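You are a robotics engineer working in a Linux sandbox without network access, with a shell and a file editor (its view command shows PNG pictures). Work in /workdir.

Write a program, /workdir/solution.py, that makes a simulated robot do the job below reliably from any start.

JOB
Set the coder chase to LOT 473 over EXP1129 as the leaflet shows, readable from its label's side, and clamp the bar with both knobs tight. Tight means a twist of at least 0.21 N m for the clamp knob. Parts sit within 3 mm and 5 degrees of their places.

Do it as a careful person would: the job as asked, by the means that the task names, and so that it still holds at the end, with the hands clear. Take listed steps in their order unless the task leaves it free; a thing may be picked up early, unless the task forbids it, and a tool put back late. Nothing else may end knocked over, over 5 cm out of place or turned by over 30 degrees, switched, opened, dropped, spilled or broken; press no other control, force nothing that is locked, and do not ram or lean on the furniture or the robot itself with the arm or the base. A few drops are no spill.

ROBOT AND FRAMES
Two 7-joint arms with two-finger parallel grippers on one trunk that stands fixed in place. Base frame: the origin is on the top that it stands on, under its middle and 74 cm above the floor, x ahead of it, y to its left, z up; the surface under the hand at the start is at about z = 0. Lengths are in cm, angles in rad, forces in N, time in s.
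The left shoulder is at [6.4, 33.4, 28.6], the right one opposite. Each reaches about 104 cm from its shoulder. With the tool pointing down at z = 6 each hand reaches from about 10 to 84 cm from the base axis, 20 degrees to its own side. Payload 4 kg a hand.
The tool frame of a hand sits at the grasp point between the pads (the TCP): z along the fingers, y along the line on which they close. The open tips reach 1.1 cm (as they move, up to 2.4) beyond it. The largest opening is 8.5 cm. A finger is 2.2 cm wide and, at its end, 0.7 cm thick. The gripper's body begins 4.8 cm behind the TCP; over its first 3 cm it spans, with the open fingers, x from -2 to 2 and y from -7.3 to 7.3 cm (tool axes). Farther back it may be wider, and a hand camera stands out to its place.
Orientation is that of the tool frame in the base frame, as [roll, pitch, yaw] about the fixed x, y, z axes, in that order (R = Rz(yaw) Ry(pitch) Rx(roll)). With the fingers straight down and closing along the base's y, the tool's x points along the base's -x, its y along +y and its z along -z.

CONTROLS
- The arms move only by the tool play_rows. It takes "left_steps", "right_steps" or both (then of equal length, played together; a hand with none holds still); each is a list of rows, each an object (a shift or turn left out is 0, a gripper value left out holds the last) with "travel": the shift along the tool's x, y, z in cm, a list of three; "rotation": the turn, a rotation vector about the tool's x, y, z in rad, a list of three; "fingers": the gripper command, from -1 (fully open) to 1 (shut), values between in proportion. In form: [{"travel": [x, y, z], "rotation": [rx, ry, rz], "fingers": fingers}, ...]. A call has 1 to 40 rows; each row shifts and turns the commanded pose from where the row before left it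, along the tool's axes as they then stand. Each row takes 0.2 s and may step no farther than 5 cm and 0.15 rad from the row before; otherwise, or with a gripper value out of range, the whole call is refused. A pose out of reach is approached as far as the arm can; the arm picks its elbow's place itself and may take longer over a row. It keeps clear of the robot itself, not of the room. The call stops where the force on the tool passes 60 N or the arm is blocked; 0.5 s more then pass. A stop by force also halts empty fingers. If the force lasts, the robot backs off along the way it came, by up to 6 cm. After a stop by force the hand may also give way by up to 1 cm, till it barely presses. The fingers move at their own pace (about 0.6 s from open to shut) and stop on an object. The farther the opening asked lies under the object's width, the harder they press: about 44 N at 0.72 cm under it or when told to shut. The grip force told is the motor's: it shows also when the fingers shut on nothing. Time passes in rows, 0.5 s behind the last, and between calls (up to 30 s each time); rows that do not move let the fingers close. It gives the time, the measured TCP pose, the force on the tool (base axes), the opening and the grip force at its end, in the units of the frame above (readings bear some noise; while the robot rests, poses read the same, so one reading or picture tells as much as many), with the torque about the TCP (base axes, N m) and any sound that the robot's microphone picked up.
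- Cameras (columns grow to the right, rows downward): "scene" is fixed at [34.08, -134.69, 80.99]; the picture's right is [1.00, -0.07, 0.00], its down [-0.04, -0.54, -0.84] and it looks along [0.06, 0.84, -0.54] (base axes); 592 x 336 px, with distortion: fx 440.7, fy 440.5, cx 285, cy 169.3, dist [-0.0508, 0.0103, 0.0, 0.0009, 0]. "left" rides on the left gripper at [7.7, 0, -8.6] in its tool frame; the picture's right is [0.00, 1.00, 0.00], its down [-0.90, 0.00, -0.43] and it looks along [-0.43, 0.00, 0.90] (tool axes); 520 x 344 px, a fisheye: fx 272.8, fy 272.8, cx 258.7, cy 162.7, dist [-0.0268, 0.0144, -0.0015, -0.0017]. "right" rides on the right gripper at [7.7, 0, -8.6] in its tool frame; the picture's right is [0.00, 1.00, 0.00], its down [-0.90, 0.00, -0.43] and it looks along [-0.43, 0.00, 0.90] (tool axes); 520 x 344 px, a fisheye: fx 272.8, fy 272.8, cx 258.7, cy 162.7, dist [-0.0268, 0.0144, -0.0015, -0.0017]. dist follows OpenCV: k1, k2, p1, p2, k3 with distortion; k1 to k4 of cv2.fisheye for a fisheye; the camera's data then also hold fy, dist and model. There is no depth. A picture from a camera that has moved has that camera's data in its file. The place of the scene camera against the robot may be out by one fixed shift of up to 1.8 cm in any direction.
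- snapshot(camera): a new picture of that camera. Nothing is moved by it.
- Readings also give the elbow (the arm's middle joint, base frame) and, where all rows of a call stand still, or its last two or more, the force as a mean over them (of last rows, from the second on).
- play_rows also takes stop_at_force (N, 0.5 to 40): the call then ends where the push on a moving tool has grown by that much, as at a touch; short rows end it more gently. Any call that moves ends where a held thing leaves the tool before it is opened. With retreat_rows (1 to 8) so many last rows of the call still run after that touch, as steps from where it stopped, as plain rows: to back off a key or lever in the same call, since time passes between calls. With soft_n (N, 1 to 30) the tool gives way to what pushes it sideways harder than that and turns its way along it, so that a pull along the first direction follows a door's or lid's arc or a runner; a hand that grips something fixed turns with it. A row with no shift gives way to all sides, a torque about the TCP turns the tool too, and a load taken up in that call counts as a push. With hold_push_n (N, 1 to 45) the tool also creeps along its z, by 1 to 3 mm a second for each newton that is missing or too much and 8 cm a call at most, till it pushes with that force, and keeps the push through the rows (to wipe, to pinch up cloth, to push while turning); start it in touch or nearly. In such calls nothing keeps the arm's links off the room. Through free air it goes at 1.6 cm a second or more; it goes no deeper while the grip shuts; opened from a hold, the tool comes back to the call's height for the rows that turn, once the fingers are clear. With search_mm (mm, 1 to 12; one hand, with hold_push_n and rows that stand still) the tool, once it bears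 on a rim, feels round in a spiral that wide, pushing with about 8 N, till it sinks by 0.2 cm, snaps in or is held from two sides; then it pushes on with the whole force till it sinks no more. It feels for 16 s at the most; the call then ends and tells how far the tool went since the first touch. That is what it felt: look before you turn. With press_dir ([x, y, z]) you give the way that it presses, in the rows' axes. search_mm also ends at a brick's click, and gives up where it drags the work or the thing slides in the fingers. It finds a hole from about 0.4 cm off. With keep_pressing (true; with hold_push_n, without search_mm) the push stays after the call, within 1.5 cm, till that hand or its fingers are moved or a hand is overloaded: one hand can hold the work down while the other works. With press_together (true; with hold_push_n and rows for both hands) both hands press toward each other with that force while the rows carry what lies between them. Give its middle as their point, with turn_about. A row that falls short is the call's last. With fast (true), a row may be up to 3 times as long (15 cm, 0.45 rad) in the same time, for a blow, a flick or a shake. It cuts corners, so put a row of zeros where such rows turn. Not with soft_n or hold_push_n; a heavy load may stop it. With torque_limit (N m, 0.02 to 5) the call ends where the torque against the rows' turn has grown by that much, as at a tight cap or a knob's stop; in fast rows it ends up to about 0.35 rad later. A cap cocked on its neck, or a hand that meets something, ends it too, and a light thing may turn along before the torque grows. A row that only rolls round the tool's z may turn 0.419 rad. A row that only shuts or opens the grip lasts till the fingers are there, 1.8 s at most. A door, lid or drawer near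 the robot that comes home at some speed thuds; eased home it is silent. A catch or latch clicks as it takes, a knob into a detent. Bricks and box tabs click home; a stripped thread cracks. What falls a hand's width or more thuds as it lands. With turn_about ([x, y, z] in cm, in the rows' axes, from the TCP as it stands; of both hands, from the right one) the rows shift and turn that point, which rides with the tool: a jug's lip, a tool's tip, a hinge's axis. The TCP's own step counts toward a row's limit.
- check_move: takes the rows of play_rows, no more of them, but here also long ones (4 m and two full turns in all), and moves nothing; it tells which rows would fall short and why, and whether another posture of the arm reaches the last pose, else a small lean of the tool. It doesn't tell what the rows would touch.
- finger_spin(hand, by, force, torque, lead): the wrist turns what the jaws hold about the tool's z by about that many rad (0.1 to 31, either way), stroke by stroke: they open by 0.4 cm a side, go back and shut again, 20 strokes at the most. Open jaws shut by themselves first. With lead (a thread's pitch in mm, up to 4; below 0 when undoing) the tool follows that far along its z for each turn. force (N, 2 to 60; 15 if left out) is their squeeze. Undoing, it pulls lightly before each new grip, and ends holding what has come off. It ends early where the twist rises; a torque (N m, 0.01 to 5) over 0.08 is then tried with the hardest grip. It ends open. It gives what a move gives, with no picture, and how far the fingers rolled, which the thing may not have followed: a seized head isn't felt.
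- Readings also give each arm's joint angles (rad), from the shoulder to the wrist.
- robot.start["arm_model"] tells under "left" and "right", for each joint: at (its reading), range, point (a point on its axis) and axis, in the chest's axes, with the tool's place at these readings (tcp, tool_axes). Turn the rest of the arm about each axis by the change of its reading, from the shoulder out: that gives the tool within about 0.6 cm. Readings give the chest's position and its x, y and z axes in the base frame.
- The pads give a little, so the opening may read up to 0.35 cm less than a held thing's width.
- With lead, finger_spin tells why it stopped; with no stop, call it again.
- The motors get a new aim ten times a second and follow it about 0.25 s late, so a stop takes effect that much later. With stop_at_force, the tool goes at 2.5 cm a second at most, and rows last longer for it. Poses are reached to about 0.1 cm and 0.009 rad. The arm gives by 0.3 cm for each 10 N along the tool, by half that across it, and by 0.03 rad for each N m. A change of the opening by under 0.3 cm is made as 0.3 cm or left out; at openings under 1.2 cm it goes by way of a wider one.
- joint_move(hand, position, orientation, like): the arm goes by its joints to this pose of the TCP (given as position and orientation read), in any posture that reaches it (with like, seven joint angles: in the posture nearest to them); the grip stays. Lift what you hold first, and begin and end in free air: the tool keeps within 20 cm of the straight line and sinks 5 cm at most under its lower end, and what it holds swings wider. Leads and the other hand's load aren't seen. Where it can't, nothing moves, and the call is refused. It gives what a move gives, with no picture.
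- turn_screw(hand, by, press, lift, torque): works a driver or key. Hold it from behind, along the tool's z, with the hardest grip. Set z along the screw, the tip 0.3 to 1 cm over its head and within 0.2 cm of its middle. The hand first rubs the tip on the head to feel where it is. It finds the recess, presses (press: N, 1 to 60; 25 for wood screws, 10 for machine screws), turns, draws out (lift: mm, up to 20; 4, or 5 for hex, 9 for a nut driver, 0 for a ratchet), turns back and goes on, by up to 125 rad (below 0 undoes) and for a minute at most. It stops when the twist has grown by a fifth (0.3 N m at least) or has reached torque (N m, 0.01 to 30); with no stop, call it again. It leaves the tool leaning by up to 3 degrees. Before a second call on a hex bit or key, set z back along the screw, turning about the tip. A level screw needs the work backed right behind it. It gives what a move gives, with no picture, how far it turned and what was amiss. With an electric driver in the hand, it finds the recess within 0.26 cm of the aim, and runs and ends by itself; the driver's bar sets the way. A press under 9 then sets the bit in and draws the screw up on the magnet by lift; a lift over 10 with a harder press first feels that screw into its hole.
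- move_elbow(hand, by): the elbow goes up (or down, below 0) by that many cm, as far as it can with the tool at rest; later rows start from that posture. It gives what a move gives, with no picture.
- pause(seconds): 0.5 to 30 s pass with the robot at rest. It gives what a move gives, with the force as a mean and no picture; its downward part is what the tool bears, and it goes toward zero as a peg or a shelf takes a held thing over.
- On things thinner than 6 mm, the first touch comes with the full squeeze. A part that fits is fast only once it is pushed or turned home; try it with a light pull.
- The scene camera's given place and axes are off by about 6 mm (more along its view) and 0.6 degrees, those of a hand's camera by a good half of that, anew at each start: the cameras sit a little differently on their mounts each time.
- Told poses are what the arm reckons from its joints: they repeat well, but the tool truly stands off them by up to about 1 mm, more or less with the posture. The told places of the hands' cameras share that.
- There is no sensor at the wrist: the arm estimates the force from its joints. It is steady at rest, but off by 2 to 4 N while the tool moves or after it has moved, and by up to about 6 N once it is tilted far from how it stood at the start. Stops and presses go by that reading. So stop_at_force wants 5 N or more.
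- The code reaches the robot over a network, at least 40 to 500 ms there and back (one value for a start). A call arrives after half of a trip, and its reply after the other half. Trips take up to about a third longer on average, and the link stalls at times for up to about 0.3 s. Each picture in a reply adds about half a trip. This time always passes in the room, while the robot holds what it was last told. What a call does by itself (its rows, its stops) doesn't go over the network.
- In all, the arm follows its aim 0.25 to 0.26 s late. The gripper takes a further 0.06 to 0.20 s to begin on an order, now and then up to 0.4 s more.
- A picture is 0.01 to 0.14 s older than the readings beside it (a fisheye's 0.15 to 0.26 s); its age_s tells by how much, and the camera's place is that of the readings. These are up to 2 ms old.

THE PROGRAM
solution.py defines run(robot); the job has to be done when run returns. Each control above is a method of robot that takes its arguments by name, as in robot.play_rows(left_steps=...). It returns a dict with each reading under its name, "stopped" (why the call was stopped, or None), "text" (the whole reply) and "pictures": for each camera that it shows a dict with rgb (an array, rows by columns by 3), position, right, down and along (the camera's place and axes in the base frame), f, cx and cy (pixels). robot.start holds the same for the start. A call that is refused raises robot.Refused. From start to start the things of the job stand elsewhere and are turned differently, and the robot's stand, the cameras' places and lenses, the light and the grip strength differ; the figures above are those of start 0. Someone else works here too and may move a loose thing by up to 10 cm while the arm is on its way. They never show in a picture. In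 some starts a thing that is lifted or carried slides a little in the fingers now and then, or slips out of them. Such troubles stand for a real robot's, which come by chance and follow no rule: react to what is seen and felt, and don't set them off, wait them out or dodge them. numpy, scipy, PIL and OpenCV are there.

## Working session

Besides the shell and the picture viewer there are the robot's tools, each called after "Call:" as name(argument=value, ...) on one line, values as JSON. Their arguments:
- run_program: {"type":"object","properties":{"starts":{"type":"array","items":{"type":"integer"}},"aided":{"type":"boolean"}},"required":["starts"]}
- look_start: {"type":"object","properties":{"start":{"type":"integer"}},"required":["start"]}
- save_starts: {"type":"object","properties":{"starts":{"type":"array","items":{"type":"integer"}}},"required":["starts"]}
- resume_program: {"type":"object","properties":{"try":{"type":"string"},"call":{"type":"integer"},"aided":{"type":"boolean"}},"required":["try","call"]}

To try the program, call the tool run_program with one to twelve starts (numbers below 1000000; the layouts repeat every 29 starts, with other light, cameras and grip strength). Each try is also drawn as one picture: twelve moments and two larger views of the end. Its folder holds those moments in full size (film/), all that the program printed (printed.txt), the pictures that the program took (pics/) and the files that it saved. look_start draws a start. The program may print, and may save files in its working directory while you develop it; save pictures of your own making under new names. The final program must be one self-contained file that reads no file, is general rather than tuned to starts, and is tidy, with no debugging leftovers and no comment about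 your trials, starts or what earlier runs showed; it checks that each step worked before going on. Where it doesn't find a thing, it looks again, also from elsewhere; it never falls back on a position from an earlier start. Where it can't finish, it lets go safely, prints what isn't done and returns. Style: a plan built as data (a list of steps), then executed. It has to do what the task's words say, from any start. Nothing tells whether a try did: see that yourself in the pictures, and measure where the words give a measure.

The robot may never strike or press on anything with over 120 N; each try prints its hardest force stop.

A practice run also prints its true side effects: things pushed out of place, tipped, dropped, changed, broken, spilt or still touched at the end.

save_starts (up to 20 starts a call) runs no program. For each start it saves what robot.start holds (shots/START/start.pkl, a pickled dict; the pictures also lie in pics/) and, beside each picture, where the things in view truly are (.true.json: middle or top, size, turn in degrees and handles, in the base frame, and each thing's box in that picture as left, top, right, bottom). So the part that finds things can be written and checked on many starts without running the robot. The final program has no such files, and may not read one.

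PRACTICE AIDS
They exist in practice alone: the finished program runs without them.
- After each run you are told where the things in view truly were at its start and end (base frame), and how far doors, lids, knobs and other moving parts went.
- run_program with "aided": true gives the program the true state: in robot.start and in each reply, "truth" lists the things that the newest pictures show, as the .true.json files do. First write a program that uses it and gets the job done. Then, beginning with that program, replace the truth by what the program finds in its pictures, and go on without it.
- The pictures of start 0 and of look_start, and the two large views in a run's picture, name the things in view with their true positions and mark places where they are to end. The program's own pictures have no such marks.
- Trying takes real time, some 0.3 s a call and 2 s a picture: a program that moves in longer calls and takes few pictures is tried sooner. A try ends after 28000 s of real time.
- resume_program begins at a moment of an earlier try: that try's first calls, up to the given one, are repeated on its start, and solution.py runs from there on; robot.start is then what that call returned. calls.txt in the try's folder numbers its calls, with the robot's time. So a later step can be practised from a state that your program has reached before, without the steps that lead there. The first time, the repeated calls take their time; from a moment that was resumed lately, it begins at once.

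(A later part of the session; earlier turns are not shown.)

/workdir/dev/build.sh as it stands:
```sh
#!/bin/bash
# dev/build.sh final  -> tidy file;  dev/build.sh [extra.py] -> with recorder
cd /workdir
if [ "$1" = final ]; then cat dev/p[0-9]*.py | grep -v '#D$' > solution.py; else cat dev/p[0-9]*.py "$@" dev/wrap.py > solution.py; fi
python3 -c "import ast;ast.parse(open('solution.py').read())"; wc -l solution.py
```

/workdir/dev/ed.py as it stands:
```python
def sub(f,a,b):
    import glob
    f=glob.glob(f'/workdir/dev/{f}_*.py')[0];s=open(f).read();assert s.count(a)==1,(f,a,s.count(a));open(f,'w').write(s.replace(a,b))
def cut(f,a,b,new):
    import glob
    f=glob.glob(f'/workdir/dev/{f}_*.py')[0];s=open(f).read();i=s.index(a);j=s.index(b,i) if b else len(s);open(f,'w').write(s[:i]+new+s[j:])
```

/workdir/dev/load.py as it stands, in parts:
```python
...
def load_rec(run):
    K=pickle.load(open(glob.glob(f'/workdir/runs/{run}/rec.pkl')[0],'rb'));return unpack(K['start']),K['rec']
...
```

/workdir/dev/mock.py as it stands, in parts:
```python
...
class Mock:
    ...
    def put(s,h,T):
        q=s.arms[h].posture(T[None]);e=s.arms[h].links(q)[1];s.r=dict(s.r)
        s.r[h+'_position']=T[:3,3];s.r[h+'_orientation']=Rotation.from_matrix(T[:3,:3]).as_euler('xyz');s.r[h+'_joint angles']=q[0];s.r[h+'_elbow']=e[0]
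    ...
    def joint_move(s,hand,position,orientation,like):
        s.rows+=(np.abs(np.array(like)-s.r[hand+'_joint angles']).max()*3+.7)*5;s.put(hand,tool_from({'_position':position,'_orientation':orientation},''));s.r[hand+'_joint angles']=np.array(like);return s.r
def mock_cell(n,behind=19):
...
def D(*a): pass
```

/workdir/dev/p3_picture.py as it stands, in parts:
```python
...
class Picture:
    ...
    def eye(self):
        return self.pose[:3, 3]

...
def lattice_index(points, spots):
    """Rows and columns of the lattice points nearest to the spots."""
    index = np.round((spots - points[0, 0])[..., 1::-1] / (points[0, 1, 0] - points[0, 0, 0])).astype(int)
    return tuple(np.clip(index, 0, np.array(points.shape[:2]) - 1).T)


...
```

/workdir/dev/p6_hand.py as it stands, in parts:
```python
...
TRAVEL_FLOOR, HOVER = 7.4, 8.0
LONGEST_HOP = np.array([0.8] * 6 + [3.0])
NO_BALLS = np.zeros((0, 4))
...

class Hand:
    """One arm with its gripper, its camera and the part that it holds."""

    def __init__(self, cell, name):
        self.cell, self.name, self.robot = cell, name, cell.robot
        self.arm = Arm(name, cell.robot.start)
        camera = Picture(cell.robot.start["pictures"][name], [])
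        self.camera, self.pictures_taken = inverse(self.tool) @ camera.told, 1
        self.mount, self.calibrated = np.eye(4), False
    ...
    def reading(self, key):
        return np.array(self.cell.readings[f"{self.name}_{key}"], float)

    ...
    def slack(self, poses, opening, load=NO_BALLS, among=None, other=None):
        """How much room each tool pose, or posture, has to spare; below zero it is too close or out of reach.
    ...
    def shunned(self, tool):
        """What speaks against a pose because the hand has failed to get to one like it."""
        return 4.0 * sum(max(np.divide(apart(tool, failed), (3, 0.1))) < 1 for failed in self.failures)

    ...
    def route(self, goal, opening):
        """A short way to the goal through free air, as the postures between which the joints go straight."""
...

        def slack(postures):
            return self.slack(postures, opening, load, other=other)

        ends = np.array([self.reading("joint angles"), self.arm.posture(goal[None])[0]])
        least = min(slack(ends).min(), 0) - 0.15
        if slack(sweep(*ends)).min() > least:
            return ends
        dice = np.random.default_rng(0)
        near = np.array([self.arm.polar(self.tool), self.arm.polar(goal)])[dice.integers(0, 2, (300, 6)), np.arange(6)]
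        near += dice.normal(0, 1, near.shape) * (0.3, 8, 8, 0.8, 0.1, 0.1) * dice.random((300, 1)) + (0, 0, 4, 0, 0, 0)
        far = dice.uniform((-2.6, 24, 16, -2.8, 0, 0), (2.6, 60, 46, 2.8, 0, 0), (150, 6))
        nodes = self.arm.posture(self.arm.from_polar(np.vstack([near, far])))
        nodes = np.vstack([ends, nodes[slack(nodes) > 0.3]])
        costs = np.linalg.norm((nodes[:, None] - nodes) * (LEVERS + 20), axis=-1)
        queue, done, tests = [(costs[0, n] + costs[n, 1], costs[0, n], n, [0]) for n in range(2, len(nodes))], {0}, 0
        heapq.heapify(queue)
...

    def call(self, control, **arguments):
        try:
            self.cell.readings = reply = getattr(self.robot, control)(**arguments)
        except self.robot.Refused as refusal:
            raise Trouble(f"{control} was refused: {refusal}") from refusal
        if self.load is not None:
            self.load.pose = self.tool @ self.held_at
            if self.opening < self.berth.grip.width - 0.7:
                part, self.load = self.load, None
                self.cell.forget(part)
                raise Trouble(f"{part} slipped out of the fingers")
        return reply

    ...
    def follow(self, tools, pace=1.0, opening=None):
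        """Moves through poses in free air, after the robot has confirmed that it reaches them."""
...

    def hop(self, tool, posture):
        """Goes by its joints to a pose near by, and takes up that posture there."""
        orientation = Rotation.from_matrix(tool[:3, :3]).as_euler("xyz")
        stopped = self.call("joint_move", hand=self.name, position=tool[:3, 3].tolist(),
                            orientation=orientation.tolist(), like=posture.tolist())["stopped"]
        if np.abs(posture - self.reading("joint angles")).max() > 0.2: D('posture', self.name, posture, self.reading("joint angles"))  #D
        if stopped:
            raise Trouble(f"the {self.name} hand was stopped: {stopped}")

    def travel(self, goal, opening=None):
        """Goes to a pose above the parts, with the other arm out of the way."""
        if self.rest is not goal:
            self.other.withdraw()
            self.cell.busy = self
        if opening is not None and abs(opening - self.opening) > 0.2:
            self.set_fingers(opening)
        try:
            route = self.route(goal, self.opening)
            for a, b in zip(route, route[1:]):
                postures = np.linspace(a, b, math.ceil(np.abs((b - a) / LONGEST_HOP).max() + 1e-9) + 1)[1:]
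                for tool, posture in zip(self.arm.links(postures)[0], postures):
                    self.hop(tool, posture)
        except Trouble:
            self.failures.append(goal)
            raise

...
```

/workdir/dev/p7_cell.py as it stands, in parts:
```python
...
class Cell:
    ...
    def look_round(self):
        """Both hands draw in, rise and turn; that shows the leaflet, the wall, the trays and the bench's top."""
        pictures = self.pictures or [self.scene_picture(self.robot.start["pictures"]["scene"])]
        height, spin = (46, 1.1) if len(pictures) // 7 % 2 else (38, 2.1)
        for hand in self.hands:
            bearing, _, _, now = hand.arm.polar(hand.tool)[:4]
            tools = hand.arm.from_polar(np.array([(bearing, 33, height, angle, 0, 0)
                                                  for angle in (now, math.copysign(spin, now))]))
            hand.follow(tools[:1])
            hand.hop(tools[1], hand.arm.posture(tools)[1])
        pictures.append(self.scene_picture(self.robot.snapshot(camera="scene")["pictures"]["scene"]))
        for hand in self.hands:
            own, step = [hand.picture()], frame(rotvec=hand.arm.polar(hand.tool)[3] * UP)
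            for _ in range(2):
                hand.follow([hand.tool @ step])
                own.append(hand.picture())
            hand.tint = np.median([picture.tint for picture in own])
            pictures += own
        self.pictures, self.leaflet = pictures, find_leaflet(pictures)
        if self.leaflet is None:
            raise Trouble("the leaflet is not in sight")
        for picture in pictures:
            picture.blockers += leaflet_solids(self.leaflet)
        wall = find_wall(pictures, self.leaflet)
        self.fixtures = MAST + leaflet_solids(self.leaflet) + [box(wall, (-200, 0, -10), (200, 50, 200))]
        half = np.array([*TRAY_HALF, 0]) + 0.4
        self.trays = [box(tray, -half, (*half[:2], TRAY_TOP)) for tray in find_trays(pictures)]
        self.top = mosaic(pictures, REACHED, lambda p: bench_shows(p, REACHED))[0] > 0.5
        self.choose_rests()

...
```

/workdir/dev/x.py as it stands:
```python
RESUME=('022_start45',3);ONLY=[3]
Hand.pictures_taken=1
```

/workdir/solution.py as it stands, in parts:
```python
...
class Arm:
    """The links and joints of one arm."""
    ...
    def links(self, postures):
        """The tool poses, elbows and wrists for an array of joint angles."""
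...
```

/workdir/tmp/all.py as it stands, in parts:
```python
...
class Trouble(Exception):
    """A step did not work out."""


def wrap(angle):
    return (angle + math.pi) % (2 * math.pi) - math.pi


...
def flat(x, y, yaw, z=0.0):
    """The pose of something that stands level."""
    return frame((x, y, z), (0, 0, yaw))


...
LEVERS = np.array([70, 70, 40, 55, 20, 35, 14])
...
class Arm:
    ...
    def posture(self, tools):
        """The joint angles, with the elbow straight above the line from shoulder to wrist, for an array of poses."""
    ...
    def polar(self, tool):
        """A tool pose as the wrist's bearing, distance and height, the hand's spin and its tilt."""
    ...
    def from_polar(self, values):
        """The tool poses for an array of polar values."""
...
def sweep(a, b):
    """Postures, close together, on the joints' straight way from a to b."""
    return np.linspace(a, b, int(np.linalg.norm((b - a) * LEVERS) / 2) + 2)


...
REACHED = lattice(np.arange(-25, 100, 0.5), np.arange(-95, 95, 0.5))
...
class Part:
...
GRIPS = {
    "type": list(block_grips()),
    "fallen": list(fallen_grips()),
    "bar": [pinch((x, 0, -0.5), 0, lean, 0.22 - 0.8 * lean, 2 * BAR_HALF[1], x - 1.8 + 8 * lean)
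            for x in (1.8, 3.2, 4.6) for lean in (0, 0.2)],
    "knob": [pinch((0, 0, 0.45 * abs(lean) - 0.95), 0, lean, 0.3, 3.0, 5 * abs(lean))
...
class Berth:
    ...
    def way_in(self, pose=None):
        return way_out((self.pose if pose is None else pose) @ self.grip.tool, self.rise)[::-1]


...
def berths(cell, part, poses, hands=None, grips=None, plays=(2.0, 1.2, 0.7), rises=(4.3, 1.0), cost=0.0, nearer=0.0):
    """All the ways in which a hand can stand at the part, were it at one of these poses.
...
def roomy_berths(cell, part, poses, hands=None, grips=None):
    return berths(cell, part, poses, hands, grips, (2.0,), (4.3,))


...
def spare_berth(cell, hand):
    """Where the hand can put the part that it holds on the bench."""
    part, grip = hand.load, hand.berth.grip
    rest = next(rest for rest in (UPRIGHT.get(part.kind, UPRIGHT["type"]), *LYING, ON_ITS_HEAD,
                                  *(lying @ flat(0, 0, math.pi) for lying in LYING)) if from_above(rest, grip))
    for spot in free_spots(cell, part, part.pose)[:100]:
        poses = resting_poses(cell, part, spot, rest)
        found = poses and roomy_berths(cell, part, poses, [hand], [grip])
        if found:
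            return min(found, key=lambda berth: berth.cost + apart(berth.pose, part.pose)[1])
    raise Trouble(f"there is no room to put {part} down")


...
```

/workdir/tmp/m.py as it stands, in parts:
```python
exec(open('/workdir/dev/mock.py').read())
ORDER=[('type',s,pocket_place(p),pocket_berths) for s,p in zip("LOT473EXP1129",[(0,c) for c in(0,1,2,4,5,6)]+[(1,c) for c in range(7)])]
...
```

```bash
cd /workdir; cut -c1-170 runs/024_start45/log.txt | sed -E 's/, /,/g' | head -120; python3 - <<'EOF'
exec(open('/workdir/dev/load.py').read())
for run in('024_start45',):
    st,rec=load_rec(run)
    for i,(k,a,x) in enumerate(rec):
        if k=='joint_move' and i>60:
            j=max(j for j in range(i) if isinstance(rec[j][2],dict) and a['hand']+'_joint angles' in rec[j][2])
            r=rec[j][2];print(i+1,isinstance(x,str),a['hand'],np.array(r[a['hand']+'_joint angles']),'->',np.array(a['like']),np.array(r[a['hand']+'_position']),np.array(a['position']))
EOF
```

```text
===== 3 set T in line 1 319.9 call 0
# 1 joint_move {'hand': 'right'}  322.0
# 2 snap right
forget the type T [1.32,12.993,3.8,-161.972]
forget the type T [1.32,12.993,3.8,-161.972]
TROUBLE the type T is not where it was
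# 5 joint_move {'hand': 'right'}  327.6
# 6 snap right
  silhouette [3.029,22.625] [0.798,0.738,0.743,0.737,0.721,0.721,0.885,0.885,0.885]
# 7 joint_move {'hand': 'right'}  331.9
# 8 snap right
# 9 joint_move {'hand': 'right'}  340.9
# 10 snap right
# 11 joint_move {'hand': 'right'}  349.0
# 12 snap right
  silhouette [3.029,22.625] [0.787,0.785,0.787,0.677,0.656,0.658,0.639,0.621,0.62,0.898,0.897,0.898]
examined 0.898 [2.553,22.305,0.0] [0.0,0.0,-1.0]
# 14 joint_move {'hand': 'right'}  356.3
take right the fallen block [0.0,0.0,0.0,-0.0,0.0,-0.0] [2.553,22.305,0.0,145.542] 0.898 2.5 [-1.658,-0.0,-4.37,68.566,0.0,166.429]
feel [0.011,-0.023,-0.053,0.119,-0.024,-0.26] [-1.0,-0.8,-0.2]
gripped 1.99 38.4
# 19 snap right
held [-0.007,-0.101,0.036,0.336,-0.02,0.075]
# 22 joint_move {'hand': 'right'}  373.7
# 23 joint_move {'hand': 'right'}  376.2
# 24 snap right
load [-0.0,0.0,0.0,-0.0,0.0,0.0]
# 27 play_rows {'stop_at_force': 6} stopped in row 10 (right hand): the force on the tool changed by as much as was asked 381.3
feel [0.392,0.058,-0.254,0.121,0.526,-0.496] [-1.4,0.8,0.7]
# 31 joint_move {'hand': 'right'}  387.4
# 32 snap right
  silhouette [-0.89,19.137] [0.815,0.735,0.734,0.913,0.714,0.713,0.687,0.686,0.687]
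# 33 joint_move {'hand': 'right'}  393.2
# 34 snap right
# 35 joint_move {'hand': 'right'}  400.2
# 36 joint_move {'hand': 'right'}  406.6
# 37 joint_move {'hand': 'right'}  407.7
# 38 snap right
# 39 joint_move {'hand': 'right'}  416.4
# 40 snap right
  silhouette [-0.89,19.137] [0.694,0.693,0.694,0.718,0.682,0.681,0.882,0.69,0.69,0.653,0.652,0.653]
examined 0.882 [-2.977,19.099,1.0] [-1.0,-0.01,0.0]
# 41 joint_move {'hand': 'right'}  421.9
# 42 joint_move {'hand': 'right'}  424.4
TROUBLE no free way for the left hand
# 46 joint_move {'hand': 'right'}  436.4
# 47 joint_move {'hand': 'right'}  438.4
# 48 joint_move {'hand': 'right'}  440.8
# 49 snap right
  silhouette [-0.944,19.289] [0.786,0.73,0.729,0.909,0.711,0.712,0.671,0.679,0.671]
# 50 joint_move {'hand': 'right'}  446.2
# 51 snap right
# 52 joint_move {'hand': 'right'}  449.8
# 53 joint_move {'hand': 'right'}  456.2
# 54 snap right
# 55 joint_move {'hand': 'right'}  458.0
# 56 joint_move {'hand': 'right'}  461.5
# 57 joint_move {'hand': 'right'}  465.1
# 58 joint_move {'hand': 'left'}  467.6
# 59 joint_move {'hand': 'left'}  469.6
# 60 joint_move {'hand': 'left'}  472.4
# 61 joint_move {'hand': 'left'}  475.0
# 62 joint_move {'hand': 'left'}  477.6
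# 63 joint_move {'hand': 'left'}  479.1
# 64 snap left
  silhouette [-0.944,19.289] [0.585,0.589,0.585,0.778,0.702,0.699,0.89,0.711,0.711,0.676,0.676,0.676]
examined 0.89 [-2.917,19.009,1.0] [-1.0,-0.011,0.0]
# 66 joint_move {'hand': 'left'}  486.2
take left the fallen block [0.0,0.0,0.0,0.0,0.0,-0.0] [-2.917,19.009,1.0,-179.341] 0.89 4.8 [-1.775,0.0,1.009,166.139,0.0,69.265]
feel [0.07,0.014,-0.02,0.081,0.16,-0.127] [0.3,2.0,1.2]
gripped 2.83 38.6
# 71 snap left
held [-0.01,-0.005,-0.077,0.022,0.13,-0.122]
# 74 joint_move REFUSED it found no way there; nothing moved
TROUBLE joint_move was refused: it found no way there; nothing moved
# 77 joint_move REFUSED it found no way there; nothing moved
TROUBLE joint_move was refused: it found no way there; nothing moved
# 80 joint_move REFUSED it found no way there; nothing moved
TROUBLE joint_move was refused: it found no way there; nothing moved
# 83 joint_move REFUSED it found no way there; nothing moved
TROUBLE joint_move was refused: it found no way there; nothing moved
# 86 joint_move REFUSED it found no way there; nothing moved
TROUBLE joint_move was refused: it found no way there; nothing moved
# 89 joint_move REFUSED it found no way there; nothing moved
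TROUBLE joint_move was refused: it found no way there; nothing moved
# 92 joint_move REFUSED it found no way there; nothing moved
# 93 joint_move {'hand': 'left'}  512.8
# 94 joint_move {'hand': 'left'}  515.4
# 95 joint_move {'hand': 'left'}  518.1
# 96 joint_move {'hand': 'left'}  520.5
# 97 joint_move {'hand': 'left'}  523.1
posture left [0.191,0.005,0.0,1.534,-0.018,1.581,0.605] [0.579,-0.009,0.389,1.546,-0.01,1.58,0.604]
# 98 joint_move {'hand': 'left'}  526.7
# 99 joint_move {'hand': 'left'}  529.2
# 100 joint_move {'hand': 'left'}  530.2
real 225 cpu 35
62 False left [ 1.24  0.1  -0.05  2.14 -0.01  1.15  0.13] -> [ 2.05  0.16  0.    2.34 -0.03  1.    0.36] [11.24 12.4  20.92] [-1.4  20.29 16.  ]
63 False left [ 1.98  0.17 -0.07  2.33 -0.01  1.    0.35] -> [2.19 0.28 0.   2.29 0.07 0.92 0.12] [-1.43 20.26 15.98] [-3.06 17.14 13.65]
66 False left [ 2.1   0.28 -0.09  2.28  0.09  0.93  0.09] -> [2.76 0.66 0.   2.08 0.28 1.16 0.16] [-3.03 17.13 13.61] [-7.59 18.96 10.78]
74 True left [ 2.71  0.67 -0.06  2.08  0.31  1.17  0.12] -> [ 2.71  0.75  0.    1.73  0.31  1.41 -2.88] [-7.65 18.92 10.77] [-15.51  13.    12.81]
77 True left [ 2.71  0.67 -0.06  2.08  0.31  1.17  0.12] -> [ 2.71  0.75  0.    1.73  0.31  1.41 -2.88] [-7.63 18.92 10.76] [-15.51  13.    12.81]
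80 True left [ 2.71  0.67 -0.06  2.08  0.31  1.17  0.12] -> [ 2.71  0.75  0.    1.73  0.31  1.41 -2.88] [-7.63 18.92 10.76] [-15.51  13.    12.81]
83 True left [ 2.71  0.67 -0.06  2.08  0.31  1.17  0.12] -> [ 2.71  0.75  0.    1.73  0.31  1.41 -2.88] [-7.63 18.92 10.76] [-15.51  13.    12.81]
86 True left [ 2.71  0.67 -0.06  2.08  0.31  1.17  0.12] -> [ 2.71  0.75  0.    1.73  0.31  1.41 -2.88] [-7.63 18.92 10.76] [-15.51  13.    12.81]
89 True left [ 2.71  0.67 -0.06  2.08  0.31  1.17  0.12] -> [ 2.71  0.75  0.    1.73  0.31  1.41 -2.88] [-7.63 18.92 10.76] [-15.51  13.    12.81]
92 True left [ 2.71  0.67 -0.06  2.08  0.31  1.17  0.12] -> [ 2.71  0.75  0.    1.73  0.31  1.41 -2.88] [-7.63 18.92 10.76] [-15.51  13.    12.81]
93 False left [ 2.71  0.67 -0.06  2.08  0.31  1.17  0.12] -> [ 2.5   0.25 -0.03  1.94  0.16  1.34  0.75] [-7.63 18.92 10.76] [-11.41  14.95  22.91]
94 False left [ 2.43  0.25 -0.11  1.93  0.17  1.35  0.73] -> [ 2.28 -0.17  0.    1.79 -0.    1.52  1.39] [-11.44  14.94  22.93] [-9.77 14.59 37.48]
95 False left [ 2.24 -0.17 -0.03  1.79 -0.    1.52  1.4 ] -> [ 1.58 -0.11  0.    1.71 -0.01  1.54  1.13] [-9.81 14.59 37.53] [ 5.49  6.07 38.7 ]
96 False left [ 1.58 -0.11  0.    1.71 -0.01  1.54  1.14] -> [ 0.89 -0.05  0.    1.62 -0.01  1.56  0.87] [ 5.5   6.1  38.71] [24.43  9.82 39.78]
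97 False left [ 0.95 -0.05  0.06  1.62 -0.    1.56  0.86] -> [ 0.19  0.    0.    1.53 -0.02  1.58  0.61] [24.42  9.81 39.8 ] [37.6  26.34 40.73]
98 False left [ 0.58 -0.01  0.39  1.55 -0.01  1.58  0.6 ] -> [-0.5   0.06  0.    1.45 -0.02  1.6   0.34] [37.62 26.38 40.77] [36.93 49.27 41.52]
99 False left [-0.5   0.06  0.01  1.45 -0.03  1.6   0.35] -> [-1.2   0.12  0.    1.36 -0.03  1.62  0.08] [36.9  49.3  41.49] [20.42 67.69 42.18]
100 False left [-1.14  0.12  0.07  1.36 -0.04  1.62  0.09] -> [-1.2   0.23  0.    1.34  0.    1.57 -0.  ] [20.43 67.76 42.17] [20.86 71.22 38.63]
```

```bash
cd /workdir; cat dev/p[0-2]*.py > solution.py; cat >> solution.py <<'EOF'
def run(robot):
    import pickle
    st=pickle.load(open('/workdir/runs/022_start45/rec.pkl','rb'))['start']
    A=Arm('left',st);q0=np.array([2.71,0.67,0,2.08,0.31,1.17,0.12])
    def go(q):
        T=A.links(np.array([q]))[0][0]
        try:
            r=robot.joint_move(hand='left',position=T[:3,3].tolist(),orientation=Rotation.from_matrix(T[:3,:3]).as_euler('xyz').tolist(),like=list(q));print(q,'ok',np.round(r['left_joint angles'],2));return True
        except robot.Refused as e: print(q,e)
    for q in ([2.71,0.75,0,1.73,0.31,1.41,0.12],[2.71,0.75,0,1.73,0.31,1.41,-1.5],[2.71,0.75,0,1.73,0.31,1.41,-2.2],[2.71,0.75,0,1.73,0.31,1.41,-2.7],[2.71,0.75,0,1.73,0.31,1.41,-2.88],[2.6,0.75,0,1.73,0.31,1.41,-2.88],[2.5,0.75,0,1.73,0.31,1.41,-2.88]):
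        go(q)
EOF
tail -3 runs/024_start45/calls.txt; sed -n 216,221p runs/024_start45/calls.txt
```

```text
236 526.7 s joint_move
237 529.2 s joint_move
238 530.2 s joint_move
216 492.6 s snapshot
217 492.7 s check_move
218 494.5 s play_rows
219 495.4 s play_rows
220 496.2 s play_rows
221 497.2 s play_rows
```

Call:
resume_program(try="024_start45", call=218)

```text
start 45: the program ran to its end; ended at 510 s after 7 calls; force stops 0; side effects: cc type2 is still touched; picture: runs/025_start45/film.png
truly, at the start (base frame, cm): coder chase middle [30.0, 27.9, 3.4], turned -135.0 degrees; letter l type block middle [22.6, 37.7, 1.9], turned 136.0 degrees; letter o type block middle [24.7, 50.3, 1.9], turned 61.0 degrees; letter t type block middle [1.2, 12.6, 1.9], turned -162.0 degrees; four type block middle [59.9, 33.1, 1.9], turned -61.0 degrees; seven type block middle [11.3, -8.2, 1.9], turned 119.0 degrees; three type block middle [55.9, 59.4, 1.9], turned -8.0 degrees; letter e type block middle [33.1, 7.5, 1.9], turned 165.0 degrees; letter x type block middle [30.2, 43.8, 1.9], turned -69.0 degrees; letter p type block middle [31.7, -2.7, 1.9], turned -80.0 degrees; one type block middle [43.5, 62.1, 1.9], turned 128.0 degrees; one type block middle [33.2, 18.1, 1.9], turned -103.0 degrees; two type block middle [46.2, 30.8, 1.9], turned 43.0 degrees; nine type block middle [5.6, 24.6, 1.9], turned -148.0 degrees; clamp bar middle [47.5, 23.7, 0.5], turned -141.0 degrees; clamp knob middle [63.4, 39.8, 1.0], turned 136.0 degrees
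truly, at the end (base frame, cm): coder chase middle [30.0, 27.9, 3.4], turned -135.0 degrees; letter l type block middle [36.6, 30.9, 2.3], turned -135.0 degrees; letter o type block middle [35.0, 29.3, 2.3], turned -135.0 degrees; letter t type block middle [-9.3, 9.1, 9.7], turned -168.0 degrees; four type block middle [59.9, 33.1, 1.9], turned -61.0 degrees; seven type block middle [11.3, -8.2, 1.9], turned 119.0 degrees; three type block middle [55.9, 59.4, 1.9], turned -8.0 degrees; letter e type block middle [33.1, 7.5, 1.9], turned 165.0 degrees; letter x type block middle [30.2, 43.8, 1.9], turned -69.0 degrees; letter p type block middle [31.7, -2.7, 1.9], turned -80.0 degrees; one type block middle [43.5, 62.1, 1.9], turned 128.0 degrees; one type block middle [33.2, 18.1, 1.9], turned -103.0 degrees; two type block middle [46.2, 30.8, 1.9], turned 43.0 degrees; nine type block middle [5.6, 24.6, 1.9], turned -147.0 degrees; clamp bar middle [47.5, 23.7, 0.5], turned -141.0 degrees; clamp knob middle [63.4, 39.8, 1.0], turned 136.0 degrees
[2.71, 0.75, 0, 1.73, 0.31, 1.41, 0.12] ok [ 2.68  0.75 -0.04  1.73  0.33  1.42  0.09]
[2.71, 0.75, 0, 1.73, 0.31, 1.41, -1.5] ok [ 2.69  0.76 -0.02  1.72  0.32  1.42 -1.51]
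[2.71, 0.75, 0, 1.73, 0.31, 1.41, -2.2] ok [ 2.71  0.75 -0.    1.73  0.31  1.41 -2.2 ]
[2.71, 0.75, 0, 1.73, 0.31, 1.41, -2.7] ok [ 2.71  0.75  0.01  1.73  0.31  1.41 -2.69]
[2.71, 0.75, 0, 1.73, 0.31, 1.41, -2.88] ok [ 2.71  0.75  0.01  1.73  0.31  1.41 -2.87]
[2.6, 0.75, 0, 1.73, 0.31, 1.41, -2.88] ok [ 2.6   0.75  0.    1.73  0.31  1.41 -2.88]
[2.5, 0.75, 0, 1.73, 0.31, 1.41, -2.88] ok [ 2.5   0.75  0.01  1.73  0.3   1.41 -2.87]
```

```bash
cd /workdir; python3 - <<'EOF'
exec(open('/workdir/dev/load.py').read())
rows=[]
for run in [r.split('/')[-1] for r in glob.glob('/workdir/runs/02[234]_*')]:
    st,rec=load_rec(run);r=st
    for i,(k,a,x) in enumerate(rec):
        if k=='joint_move':
            h=a['hand'];d=np.array(a['like'])-r[h+'_joint angles'];rows.append((round(abs(d[6]),2),isinstance(x,str),r[h+'_gripper_force']>10,round(np.abs(d[:6]).max(),2),round(r[h+'_position'][2]),round(a['position'][2]),round(r[h+'_joint angles'][6],2),round(a['like'][6],2),round(x['time']-r['time'],1) if isinstance(x,dict) else 0))
        if isinstance(x,dict) and 'left_position' in x: r=x
print(len(rows))
for r in sorted(set(rows))[::-1][:48]: print(*r)
EOF
```

```text
767
5.2 True True 0.6 13 14 -2.5 2.69 0
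5.14 False True 0.46 13 14 -2.62 2.52 15.6
5.11 False False 0.05 14 17 -2.63 2.47 15.9
5.08 False True 0.51 13 14 -2.74 2.34 15.5
5.05 True True 0.62 13 14 -2.54 2.51 0
5.02 False False 0.28 20 13 -2.44 2.58 15.6
5.01 False False 0.28 20 13 -2.43 2.58 15.6
4.84 False False 0.31 20 13 -2.21 2.62 14.9
4.83 False False 0.32 20 13 -2.21 2.62 15.0
4.72 False False 0.05 14 17 -2.68 2.04 14.4
4.71 False False 0.44 17 18 2.76 -1.95 14.3
4.7 False True 0.53 13 13 -1.85 2.86 14.3
4.6 False False 0.63 13 13 2.78 -1.82 14.0
4.34 False False 0.75 13 16 2.56 -1.78 13.8
4.34 False False 0.75 13 16 2.56 -1.78 13.7
4.2 False False 0.38 15 11 2.06 -2.14 12.8
4.1 False False 0.56 13 17 -1.94 2.16 12.6
4.06 False False 0.23 17 13 2.47 -1.59 12.6
4.01 False False 0.72 13 13 1.7 -2.31 14.1
3.96 False False 0.15 20 14 -2.39 1.57 12.4
3.96 False False 0.15 20 14 -2.39 1.57 12.3
3.85 False False 0.49 17 13 2.02 -1.83 11.8
3.47 False False 0.43 14 16 -0.63 2.84 10.8
3.46 False False 0.43 14 16 -0.63 2.84 10.9
3.42 False False 0.51 13 17 2.61 -0.81 10.9
3.4 False False 0.36 20 20 1.09 -2.31 10.8
3.4 False False 0.33 20 20 1.09 -2.31 10.7
3.36 False False 0.53 13 13 2.0 -1.35 10.6
3.32 False False 0.56 23 11 -2.06 1.26 14.7
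3.3 False False 0.56 23 11 -2.05 1.26 14.5
3.23 False False 0.22 20 20 -1.58 1.65 10.1
3.17 False False 0.23 14 17 -0.89 2.28 10.1
3.16 False False 0.23 14 17 -0.88 2.28 10.2
3.14 False False 0.03 13 13 -2.61 0.52 10.7
3.13 False True 0.4 13 14 -0.35 2.79 9.8
3.1 False False 0.06 13 13 1.73 -1.38 10.8
3.04 False False 0.2 20 20 -1.07 1.98 9.5
3.01 False True 0.7 13 13 2.15 -0.86 9.5
3.01 False True 0.68 13 13 2.15 -0.86 9.5
3.0 True True 0.34 11 13 0.12 -2.88 0
2.96 False True 0.27 11 15 -0.21 2.75 9.2
2.93 False False 0.27 20 20 0.47 -2.47 9.3
2.92 False True 0.42 13 13 2.6 -0.33 9.3
2.79 False False 0.43 20 19 0.67 -2.12 9.1
2.79 False False 0.42 20 19 0.67 -2.12 9.1
2.76 False False 0.79 13 39 2.77 0.0 10.0
2.7 False False 0.7 15 39 2.7 0.0 10.6
2.68 False False 0.64 13 17 0.1 2.79 8.6
```

```bash
cd /workdir; cat > tmp/e.py <<'EOF'
exec(open('/workdir/dev/ed.py').read())
sub('p1','''    """A step did not work out."""
''','''    """A step did not work out."""


class Declined(Trouble):
    """The robot refused a call."""
''')
sub('p6','raise Trouble(f"{control} was refused: {refusal}") from refusal','raise Declined(f"{control} was refused: {refusal}") from refusal')
sub('p6','[0.8] * 6 + [3.0]','[0.8] * 6 + [2.0]')
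cut('p6','    def hop(','    def travel(','''    def hop(self, posture):
        """Goes by its joints to a posture near by or, where the robot declines that, by rows along the same way."""
        tools = self.arm.links(sweep(self.reading("joint angles"), posture))[0]
        orientation = Rotation.from_matrix(tools[-1, :3, :3]).as_euler("xyz")
        try:
            stopped = self.call("joint_move", hand=self.name, position=tools[-1, :3, 3].tolist(),
                                orientation=orientation.tolist(), like=posture.tolist())["stopped"]
        except Declined:
            return self.follow(tools[1:])
        if np.abs(posture - self.reading("joint angles")).max() > 0.3: D('posture', self.name, posture, self.reading("joint angles"))  #D
        if stopped:
            raise Trouble(f"the {self.name} hand was stopped: {stopped}")

''')
cut('p6','                postures = np.linspace(a, b, math.ceil(','        except Trouble:\n            self.failures','''                for posture in np.linspace(a, b, math.ceil(np.abs((b - a) / LONGEST_HOP).max() + 1e-9) + 1)[1:]:
                    self.hop(posture)
''')
sub('p7','hand.hop(tools[1], hand.arm.posture(tools)[1])','hand.hop(hand.arm.posture(tools)[1])')
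sub('p8','''        found = poses and roomy_berths(cell, part, poses, [hand], [grip])
''','''        found = poses and [berth for berth in roomy_berths(cell, part, poses, [hand], [grip])
                           if not hand.shunned(berth.way_in()[0])]
''')
EOF
python3 tmp/e.py; cat > tmp/route.py <<'EOF'
exec(open('/workdir/dev/mock.py').read())
rng=np.random.default_rng(int(sys.argv[1]));bad=0;tot=0;T=[];Ln=[]
for it in range(int(sys.argv[2])):
    n=rng.integers(29);m,c=mock_cell(n);c.chase.pose[2,3]=2.7
    for h in c.hands: m.put(h.name,h.rest)
    c.readings=m.r
    part=Part('type',np.eye(4),'L');goals={'left':[],'right':[]}
    for k in range(40):
        part.pose=flat(rng.uniform(-12,25),rng.uniform(-50,50),rng.uniform(0,7),3.8)
        if not c.top[lattice_index(REACHED,part.pose[None,:3,3])][0]: continue
        B=berths(c,part,[part.pose],None,[GRIPS['type'][i] for i in rng.integers(0,len(GRIPS['type']),4)])
        for b in B[:1]: goals[b.hand.name].append(b.way_in()[0])
    for h in c.hands:
        for g in goals[h.name][:6]:
            for start in(h.rest,goals[h.name][-1]):
                m.put(h.name,start);c.readings=m.r;tot+=1;t=time.time()
                try: r=h.route(g,4.8);Ln.append(np.abs(np.diff(r,axis=0)).max(1).sum())
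                except Trouble: bad+=1;print(n,h.name,h.arm.posture(np.array([start,g])).round(1).tolist(),h.slack(np.array([start,g]),4.8))
                T.append(time.time()-t)
        m.put(h.name,h.rest);c.readings=m.r
print(bad,tot,np.mean(T),np.max(T),np.mean(Ln))
EOF
python3 tmp/route.py 1 25
```

```text
25 right [[-1.2, 0.2, -0.0, 1.3, -0.0, 1.6, -0.0], [2.6, 0.5, -0.0, 2.0, 0.3, 1.1, -2.8]] [7.81 3.15]
25 right [[1.3, 0.5, -0.0, 1.8, -0.2, 0.9, 1.9], [2.6, 0.5, -0.0, 2.0, 0.3, 1.1, -2.8]] [3.68 3.15]
4 right [[2.3, 0.5, -0.0, 2.0, -0.0, 1.2, -0.0], [1.3, 0.4, -0.0, 2.3, 0.1, -0.2, -0.1]] [0.99 3.21]
4 right [[-1.2, 0.2, -0.0, 1.3, -0.0, 1.6, -0.0], [2.3, 0.5, -0.0, 2.0, -0.0, 1.2, -0.0]] [7.81 0.99]
10 right [[2.9, 0.6, -0.0, 2.1, 0.7, 1.1, 0.4], [1.6, 0.5, -0.0, 1.8, 0.0, 0.8, -0.8]] [0.11 1.89]
10 right [[-1.2, 0.2, -0.0, 1.3, -0.0, 1.6, 0.0], [2.9, 0.6, -0.0, 2.1, 0.7, 1.1, 0.4]] [7.81 0.11]
16 left [[-1.2, 0.2, 0.0, 1.3, 0.0, 1.6, 0.0], [2.4, 0.6, 0.0, 2.2, 0.3, 1.2, 0.1]] [7.81 3.11]
16 left [[1.4, 0.6, 0.0, 1.6, 0.3, 1.1, 0.7], [2.4, 0.6, 0.0, 2.2, 0.3, 1.2, 0.1]] [3.08 3.11]
21 left [[-1.2, 0.2, 0.0, 1.3, 0.0, 1.6, -0.0], [2.8, 0.5, 0.0, 2.1, 0.0, 1.1, 0.0]] [7.81 3.29]
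21 left [[1.4, 0.4, 0.0, 1.9, -0.0, 0.8, 0.0], [2.8, 0.5, 0.0, 2.1, 0.0, 1.1, 0.0]] [1.9  3.29]
21 left [[-1.2, 0.2, 0.0, 1.3, 0.0, 1.6, -0.0], [1.4, 0.4, 0.0, 1.9, -0.0, 0.8, 0.0]] [7.81 1.9 ]
11 440 0.225483393127268 7.118003845214844 1.9519890969543134
```

```bash
cd /workdir; cat > tmp/e.py <<'EOF'
exec(open('/workdir/dev/ed.py').read())
cut('p6','        dice = np.random.default_rng(0)','    def call(','''        dice = np.random.default_rng(len(self.failures))
        a, b = self.arm.polar(self.tool), self.arm.polar(goal)
        for wide in (1, 1.5, 2):
            near = a + (b - a) * np.clip(dice.uniform(-1, 2, (400, 6)), 0, 1) + (0, 0, 4 * wide, 0, 0, 0)
            near += dice.normal(0, wide, near.shape) * (0.3, 8, 8, 0.8, 0.1, 0.1) * dice.random((400, 1))
            far = dice.uniform((-2.6, 20, 16, -2.8, 0, 0), (2.6, 60, 46, 2.8, 0, 0), (150, 6))
            nodes = self.arm.posture(self.arm.from_polar(np.vstack([near, far])))
            way = way_between(np.vstack([ends, nodes[slack(nodes) > 0.3]]),
                              lambda *leg: slack(sweep(*leg)).min() > least)
            if way is not None:
                return way
        raise Trouble(f"no free way for the {self.name} hand")

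''')
sub('p6','class Hand:','''def way_between(postures, free):
    """A short way from the first posture to the second, by way of the others, along legs for which free holds."""
    costs = np.linalg.norm((postures[:, None] - postures) * (LEVERS + 20), axis=-1)
    queue, done = [(0, 0, 0, [])], set()
    for _ in range(2500):
        while queue and queue[0][2] in done:
            heapq.heappop(queue)
        if not queue:
            break
        _, cost, node, path = heapq.heappop(queue)
        if not path or free(postures[path[-1]], postures[node]):
            if node == 1:
                return postures[path + [node]]
            done.add(node)
            for n in set(range(len(postures))) - done:
                total = cost + costs[node, n] + 5
                heapq.heappush(queue, (total + (2 if path else 1) * costs[n, 1], total, n, path + [node]))
    return None


class Hand:''')
EOF
python3 tmp/e.py; python3 tmp/route.py 1 25
```

```text
25 right [[1.3, 0.5, -0.0, 1.8, -0.2, 0.9, 1.9], [2.6, 0.5, -0.0, 2.0, 0.3, 1.1, -2.8]] [3.68 3.15]
10 right [[2.9, 0.6, -0.0, 2.1, 0.7, 1.1, 0.4], [1.6, 0.5, -0.0, 1.8, 0.0, 0.8, -0.8]] [0.11 1.89]
16 left [[1.4, 0.6, 0.0, 1.6, 0.3, 1.1, 0.7], [2.4, 0.6, 0.0, 2.2, 0.3, 1.2, 0.1]] [3.08 3.11]
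21 left [[1.4, 0.4, 0.0, 1.9, -0.0, 0.8, 0.0], [2.8, 0.5, 0.0, 2.1, 0.0, 1.1, 0.0]] [1.9  3.29]
4 440 0.5114205268296328 22.113069534301758 1.9663002041910616
```

```bash
cd /workdir; dev/build.sh dev/x.py
```

```text
2152 solution.py
```

Call:
resume_program(try="022_start45", call=145)

```text
start 45: the program ran to its end; ended at 647 s after 141 calls; force stops 0; side effects: none; picture: runs/026_start45/film.png
truly, at the start (base frame, cm): coder chase middle [30.0, 27.9, 3.4], turned -135.0 degrees; letter l type block middle [22.6, 37.7, 1.9], turned 136.0 degrees; letter o type block middle [24.7, 50.3, 1.9], turned 61.0 degrees; letter t type block middle [1.2, 12.6, 1.9], turned -162.0 degrees; four type block middle [59.9, 33.1, 1.9], turned -61.0 degrees; seven type block middle [11.3, -8.2, 1.9], turned 119.0 degrees; three type block middle [55.9, 59.4, 1.9], turned -8.0 degrees; letter e type block middle [33.1, 7.5, 1.9], turned 165.0 degrees; letter x type block middle [30.2, 43.8, 1.9], turned -69.0 degrees; letter p type block middle [31.7, -2.7, 1.9], turned -80.0 degrees; one type block middle [43.5, 62.1, 1.9], turned 128.0 degrees; one type block middle [33.2, 18.1, 1.9], turned -103.0 degrees; two type block middle [46.2, 30.8, 1.9], turned 43.0 degrees; nine type block middle [5.6, 24.6, 1.9], turned -148.0 degrees; clamp bar middle [47.5, 23.7, 0.5], turned -141.0 degrees; clamp knob middle [63.4, 39.8, 1.0], turned 136.0 degrees
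truly, at the end (base frame, cm): coder chase middle [30.0, 27.9, 3.4], turned -135.0 degrees; letter l type block middle [36.6, 30.9, 2.3], turned -135.0 degrees; letter o type block middle [35.0, 29.3, 2.3], turned -135.0 degrees; letter t type block middle [33.5, 27.7, 2.3], turned -135.0 degrees; four type block middle [59.9, 33.1, 1.9], turned -61.0 degrees; seven type block middle [11.3, -8.2, 1.9], turned 119.0 degrees; three type block middle [55.9, 59.4, 1.9], turned -8.0 degrees; letter e type block middle [33.1, 7.5, 1.9], turned 165.0 degrees; letter x type block middle [30.2, 43.8, 1.9], turned -69.0 degrees; letter p type block middle [31.7, -2.7, 1.9], turned -80.0 degrees; one type block middle [43.5, 62.1, 1.9], turned 128.0 degrees; one type block middle [33.2, 18.1, 1.9], turned -103.0 degrees; two type block middle [46.2, 30.8, 1.9], turned 43.0 degrees; nine type block middle [5.6, 24.6, 1.9], turned -147.0 degrees; clamp bar middle [47.5, 23.7, 0.5], turned -141.0 degrees; clamp knob middle [63.4, 39.8, 1.0], turned 136.0 degrees
set T in line 1: the type T is not where it was
set T in line 1: no hand has room to take the fallen block
set T in line 1: no hand has room to take the fallen block
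set T in line 1: no hand has room to take the fallen block
The chase is set and clamped.
```

```bash
cd /workdir; printf "RESUME=('022_start47',5);ONLY=[5]\nHand.pictures_taken=1\n" > dev/x.py; dev/build.sh dev/x.py
```

```text
2152 solution.py
```

Call:
resume_program(try="022_start47", call=167)

```text
start 47: the program ran to its end; ended at 519 s after 74 calls; force stops 0; side effects: none; picture: runs/027_start47/film.png
truly, at the start (base frame, cm): coder chase middle [26.9, 33.0, 3.4], turned 51.0 degrees; letter l type block middle [-3.5, 22.6, 1.9], turned 162.0 degrees; letter o type block middle [38.6, 64.6, 1.9], turned -80.0 degrees; letter t type block middle [2.3, 14.9, 1.9], turned 101.0 degrees; four type block middle [57.3, 55.3, 1.9], turned 144.0 degrees; seven type block middle [21.4, -0.5, 1.9], turned -110.0 degrees; three type block middle [44.9, 19.8, 1.9], turned -61.0 degrees; letter e type block middle [22.8, 5.1, 1.9], turned 123.0 degrees; letter x type block middle [53.1, 23.6, 1.9], turned -146.0 degrees; letter p type block middle [32.9, 22.2, 1.9], turned -39.0 degrees; one type block middle [20.5, 51.0, 1.9], turned -25.0 degrees; one type block middle [35.1, 27.1, 1.9], turned -145.0 degrees; two type block middle [65.9, 40.0, 1.9], turned -28.0 degrees; nine type block middle [12.9, 22.0, 1.9], turned 41.0 degrees; clamp bar middle [38.8, 20.9, 0.5], turned -132.0 degrees; clamp knob middle [51.5, 32.8, 1.0], turned -50.0 degrees
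truly, at the end (base frame, cm): coder chase middle [26.9, 33.0, 3.4], turned 51.0 degrees; letter l type block middle [20.6, 29.4, 2.3], turned 51.0 degrees; letter o type block middle [22.0, 31.1, 2.3], turned 51.0 degrees; letter t type block middle [23.4, 32.9, 2.3], turned 51.0 degrees; four type block middle [26.4, 36.4, 2.3], turned 51.0 degrees; seven type block middle [27.7, 38.1, 2.3], turned 51.0 degrees; three type block middle [44.9, 19.8, 1.9], turned -61.0 degrees; letter e type block middle [22.8, 5.1, 1.9], turned 123.0 degrees; letter x type block middle [53.1, 23.6, 1.9], turned -146.0 degrees; letter p type block middle [32.9, 22.2, 1.9], turned -39.0 degrees; one type block middle [20.5, 51.0, 1.9], turned -25.0 degrees; one type block middle [35.1, 27.1, 1.9], turned -145.0 degrees; two type block middle [65.9, 40.0, 1.9], turned -28.0 degrees; nine type block middle [12.9, 22.0, 1.9], turned 41.0 degrees; clamp bar middle [38.8, 20.9, 0.5], turned -132.0 degrees; clamp knob middle [51.5, 32.8, 1.0], turned -50.0 degrees
set 7 in line 1: the type 7 is not where it was
The chase is set and clamped.
```

```bash
cd /workdir; printf "RESUME=('022_start60',2);ONLY=[2]\nHand.pictures_taken=1\n" > dev/x.py; dev/build.sh dev/x.py
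```

```text
2152 solution.py
```

Call:
resume_program(try="022_start60", call=74)

```text
start 60: the program ran to its end; ended at 359 s after 79 calls; force stops 0; side effects: none; picture: runs/028_start60/film.png
truly, at the start (base frame, cm): coder chase middle [38.7, -26.4, 3.4], turned -54.0 degrees; letter l type block middle [66.8, -39.7, 1.9], turned 143.0 degrees; letter o type block middle [57.2, -21.6, 1.9], turned -26.0 degrees; letter t type block middle [40.9, -48.6, 1.9], turned -77.0 degrees; four type block middle [24.8, -33.5, 1.9], turned 18.0 degrees; seven type block middle [35.2, -39.3, 1.9], turned 176.0 degrees; three type block middle [5.7, -19.2, 1.9], turned 28.0 degrees; letter e type block middle [63.3, -36.4, 1.9], turned -44.0 degrees; letter x type block middle [20.4, -38.6, 1.9], turned -51.0 degrees; letter p type block middle [64.6, -28.1, 1.9], turned -110.0 degrees; one type block middle [48.3, -11.7, 1.9], turned -50.0 degrees; one type block middle [49.8, -55.5, 1.9], turned 151.0 degrees; two type block middle [26.2, 0.1, 1.9], turned -161.0 degrees; nine type block middle [37.6, -58.9, 1.9], turned -66.0 degrees; clamp bar middle [46.9, -19.0, 0.5], turned -46.0 degrees; clamp knob middle [38.2, -4.9, 1.0], turned -69.0 degrees
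truly, at the end (base frame, cm): coder chase middle [38.7, -26.4, 3.4], turned -54.0 degrees; letter l type block middle [36.8, -19.3, 2.3], turned -54.0 degrees; letter o type block middle [38.2, -21.2, 2.3], turned -55.0 degrees; letter t type block middle [40.9, -48.6, 1.9], turned -77.0 degrees; four type block middle [24.8, -33.5, 1.9], turned 18.0 degrees; seven type block middle [35.2, -39.3, 1.9], turned 176.0 degrees; three type block middle [5.7, -19.2, 1.9], turned 28.0 degrees; letter e type block middle [63.3, -36.4, 1.9], turned -44.0 degrees; letter x type block middle [20.4, -38.6, 1.9], turned -51.0 degrees; letter p type block middle [64.6, -28.1, 1.9], turned -110.0 degrees; one type block middle [48.3, -11.7, 1.9], turned -50.0 degrees; one type block middle [49.8, -55.5, 1.9], turned 151.0 degrees; two type block middle [26.2, 0.1, 1.9], turned -161.0 degrees; nine type block middle [37.6, -58.9, 1.9], turned -66.0 degrees; clamp bar middle [46.9, -19.0, 0.5], turned -46.0 degrees; clamp knob middle [38.2, -4.9, 1.0], turned -69.0 degrees
set O in line 1: the type O is not where it was
The chase is set and clamped.
```

```bash
cd /workdir; dev/build.sh
```

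```text
2150 solution.py
```

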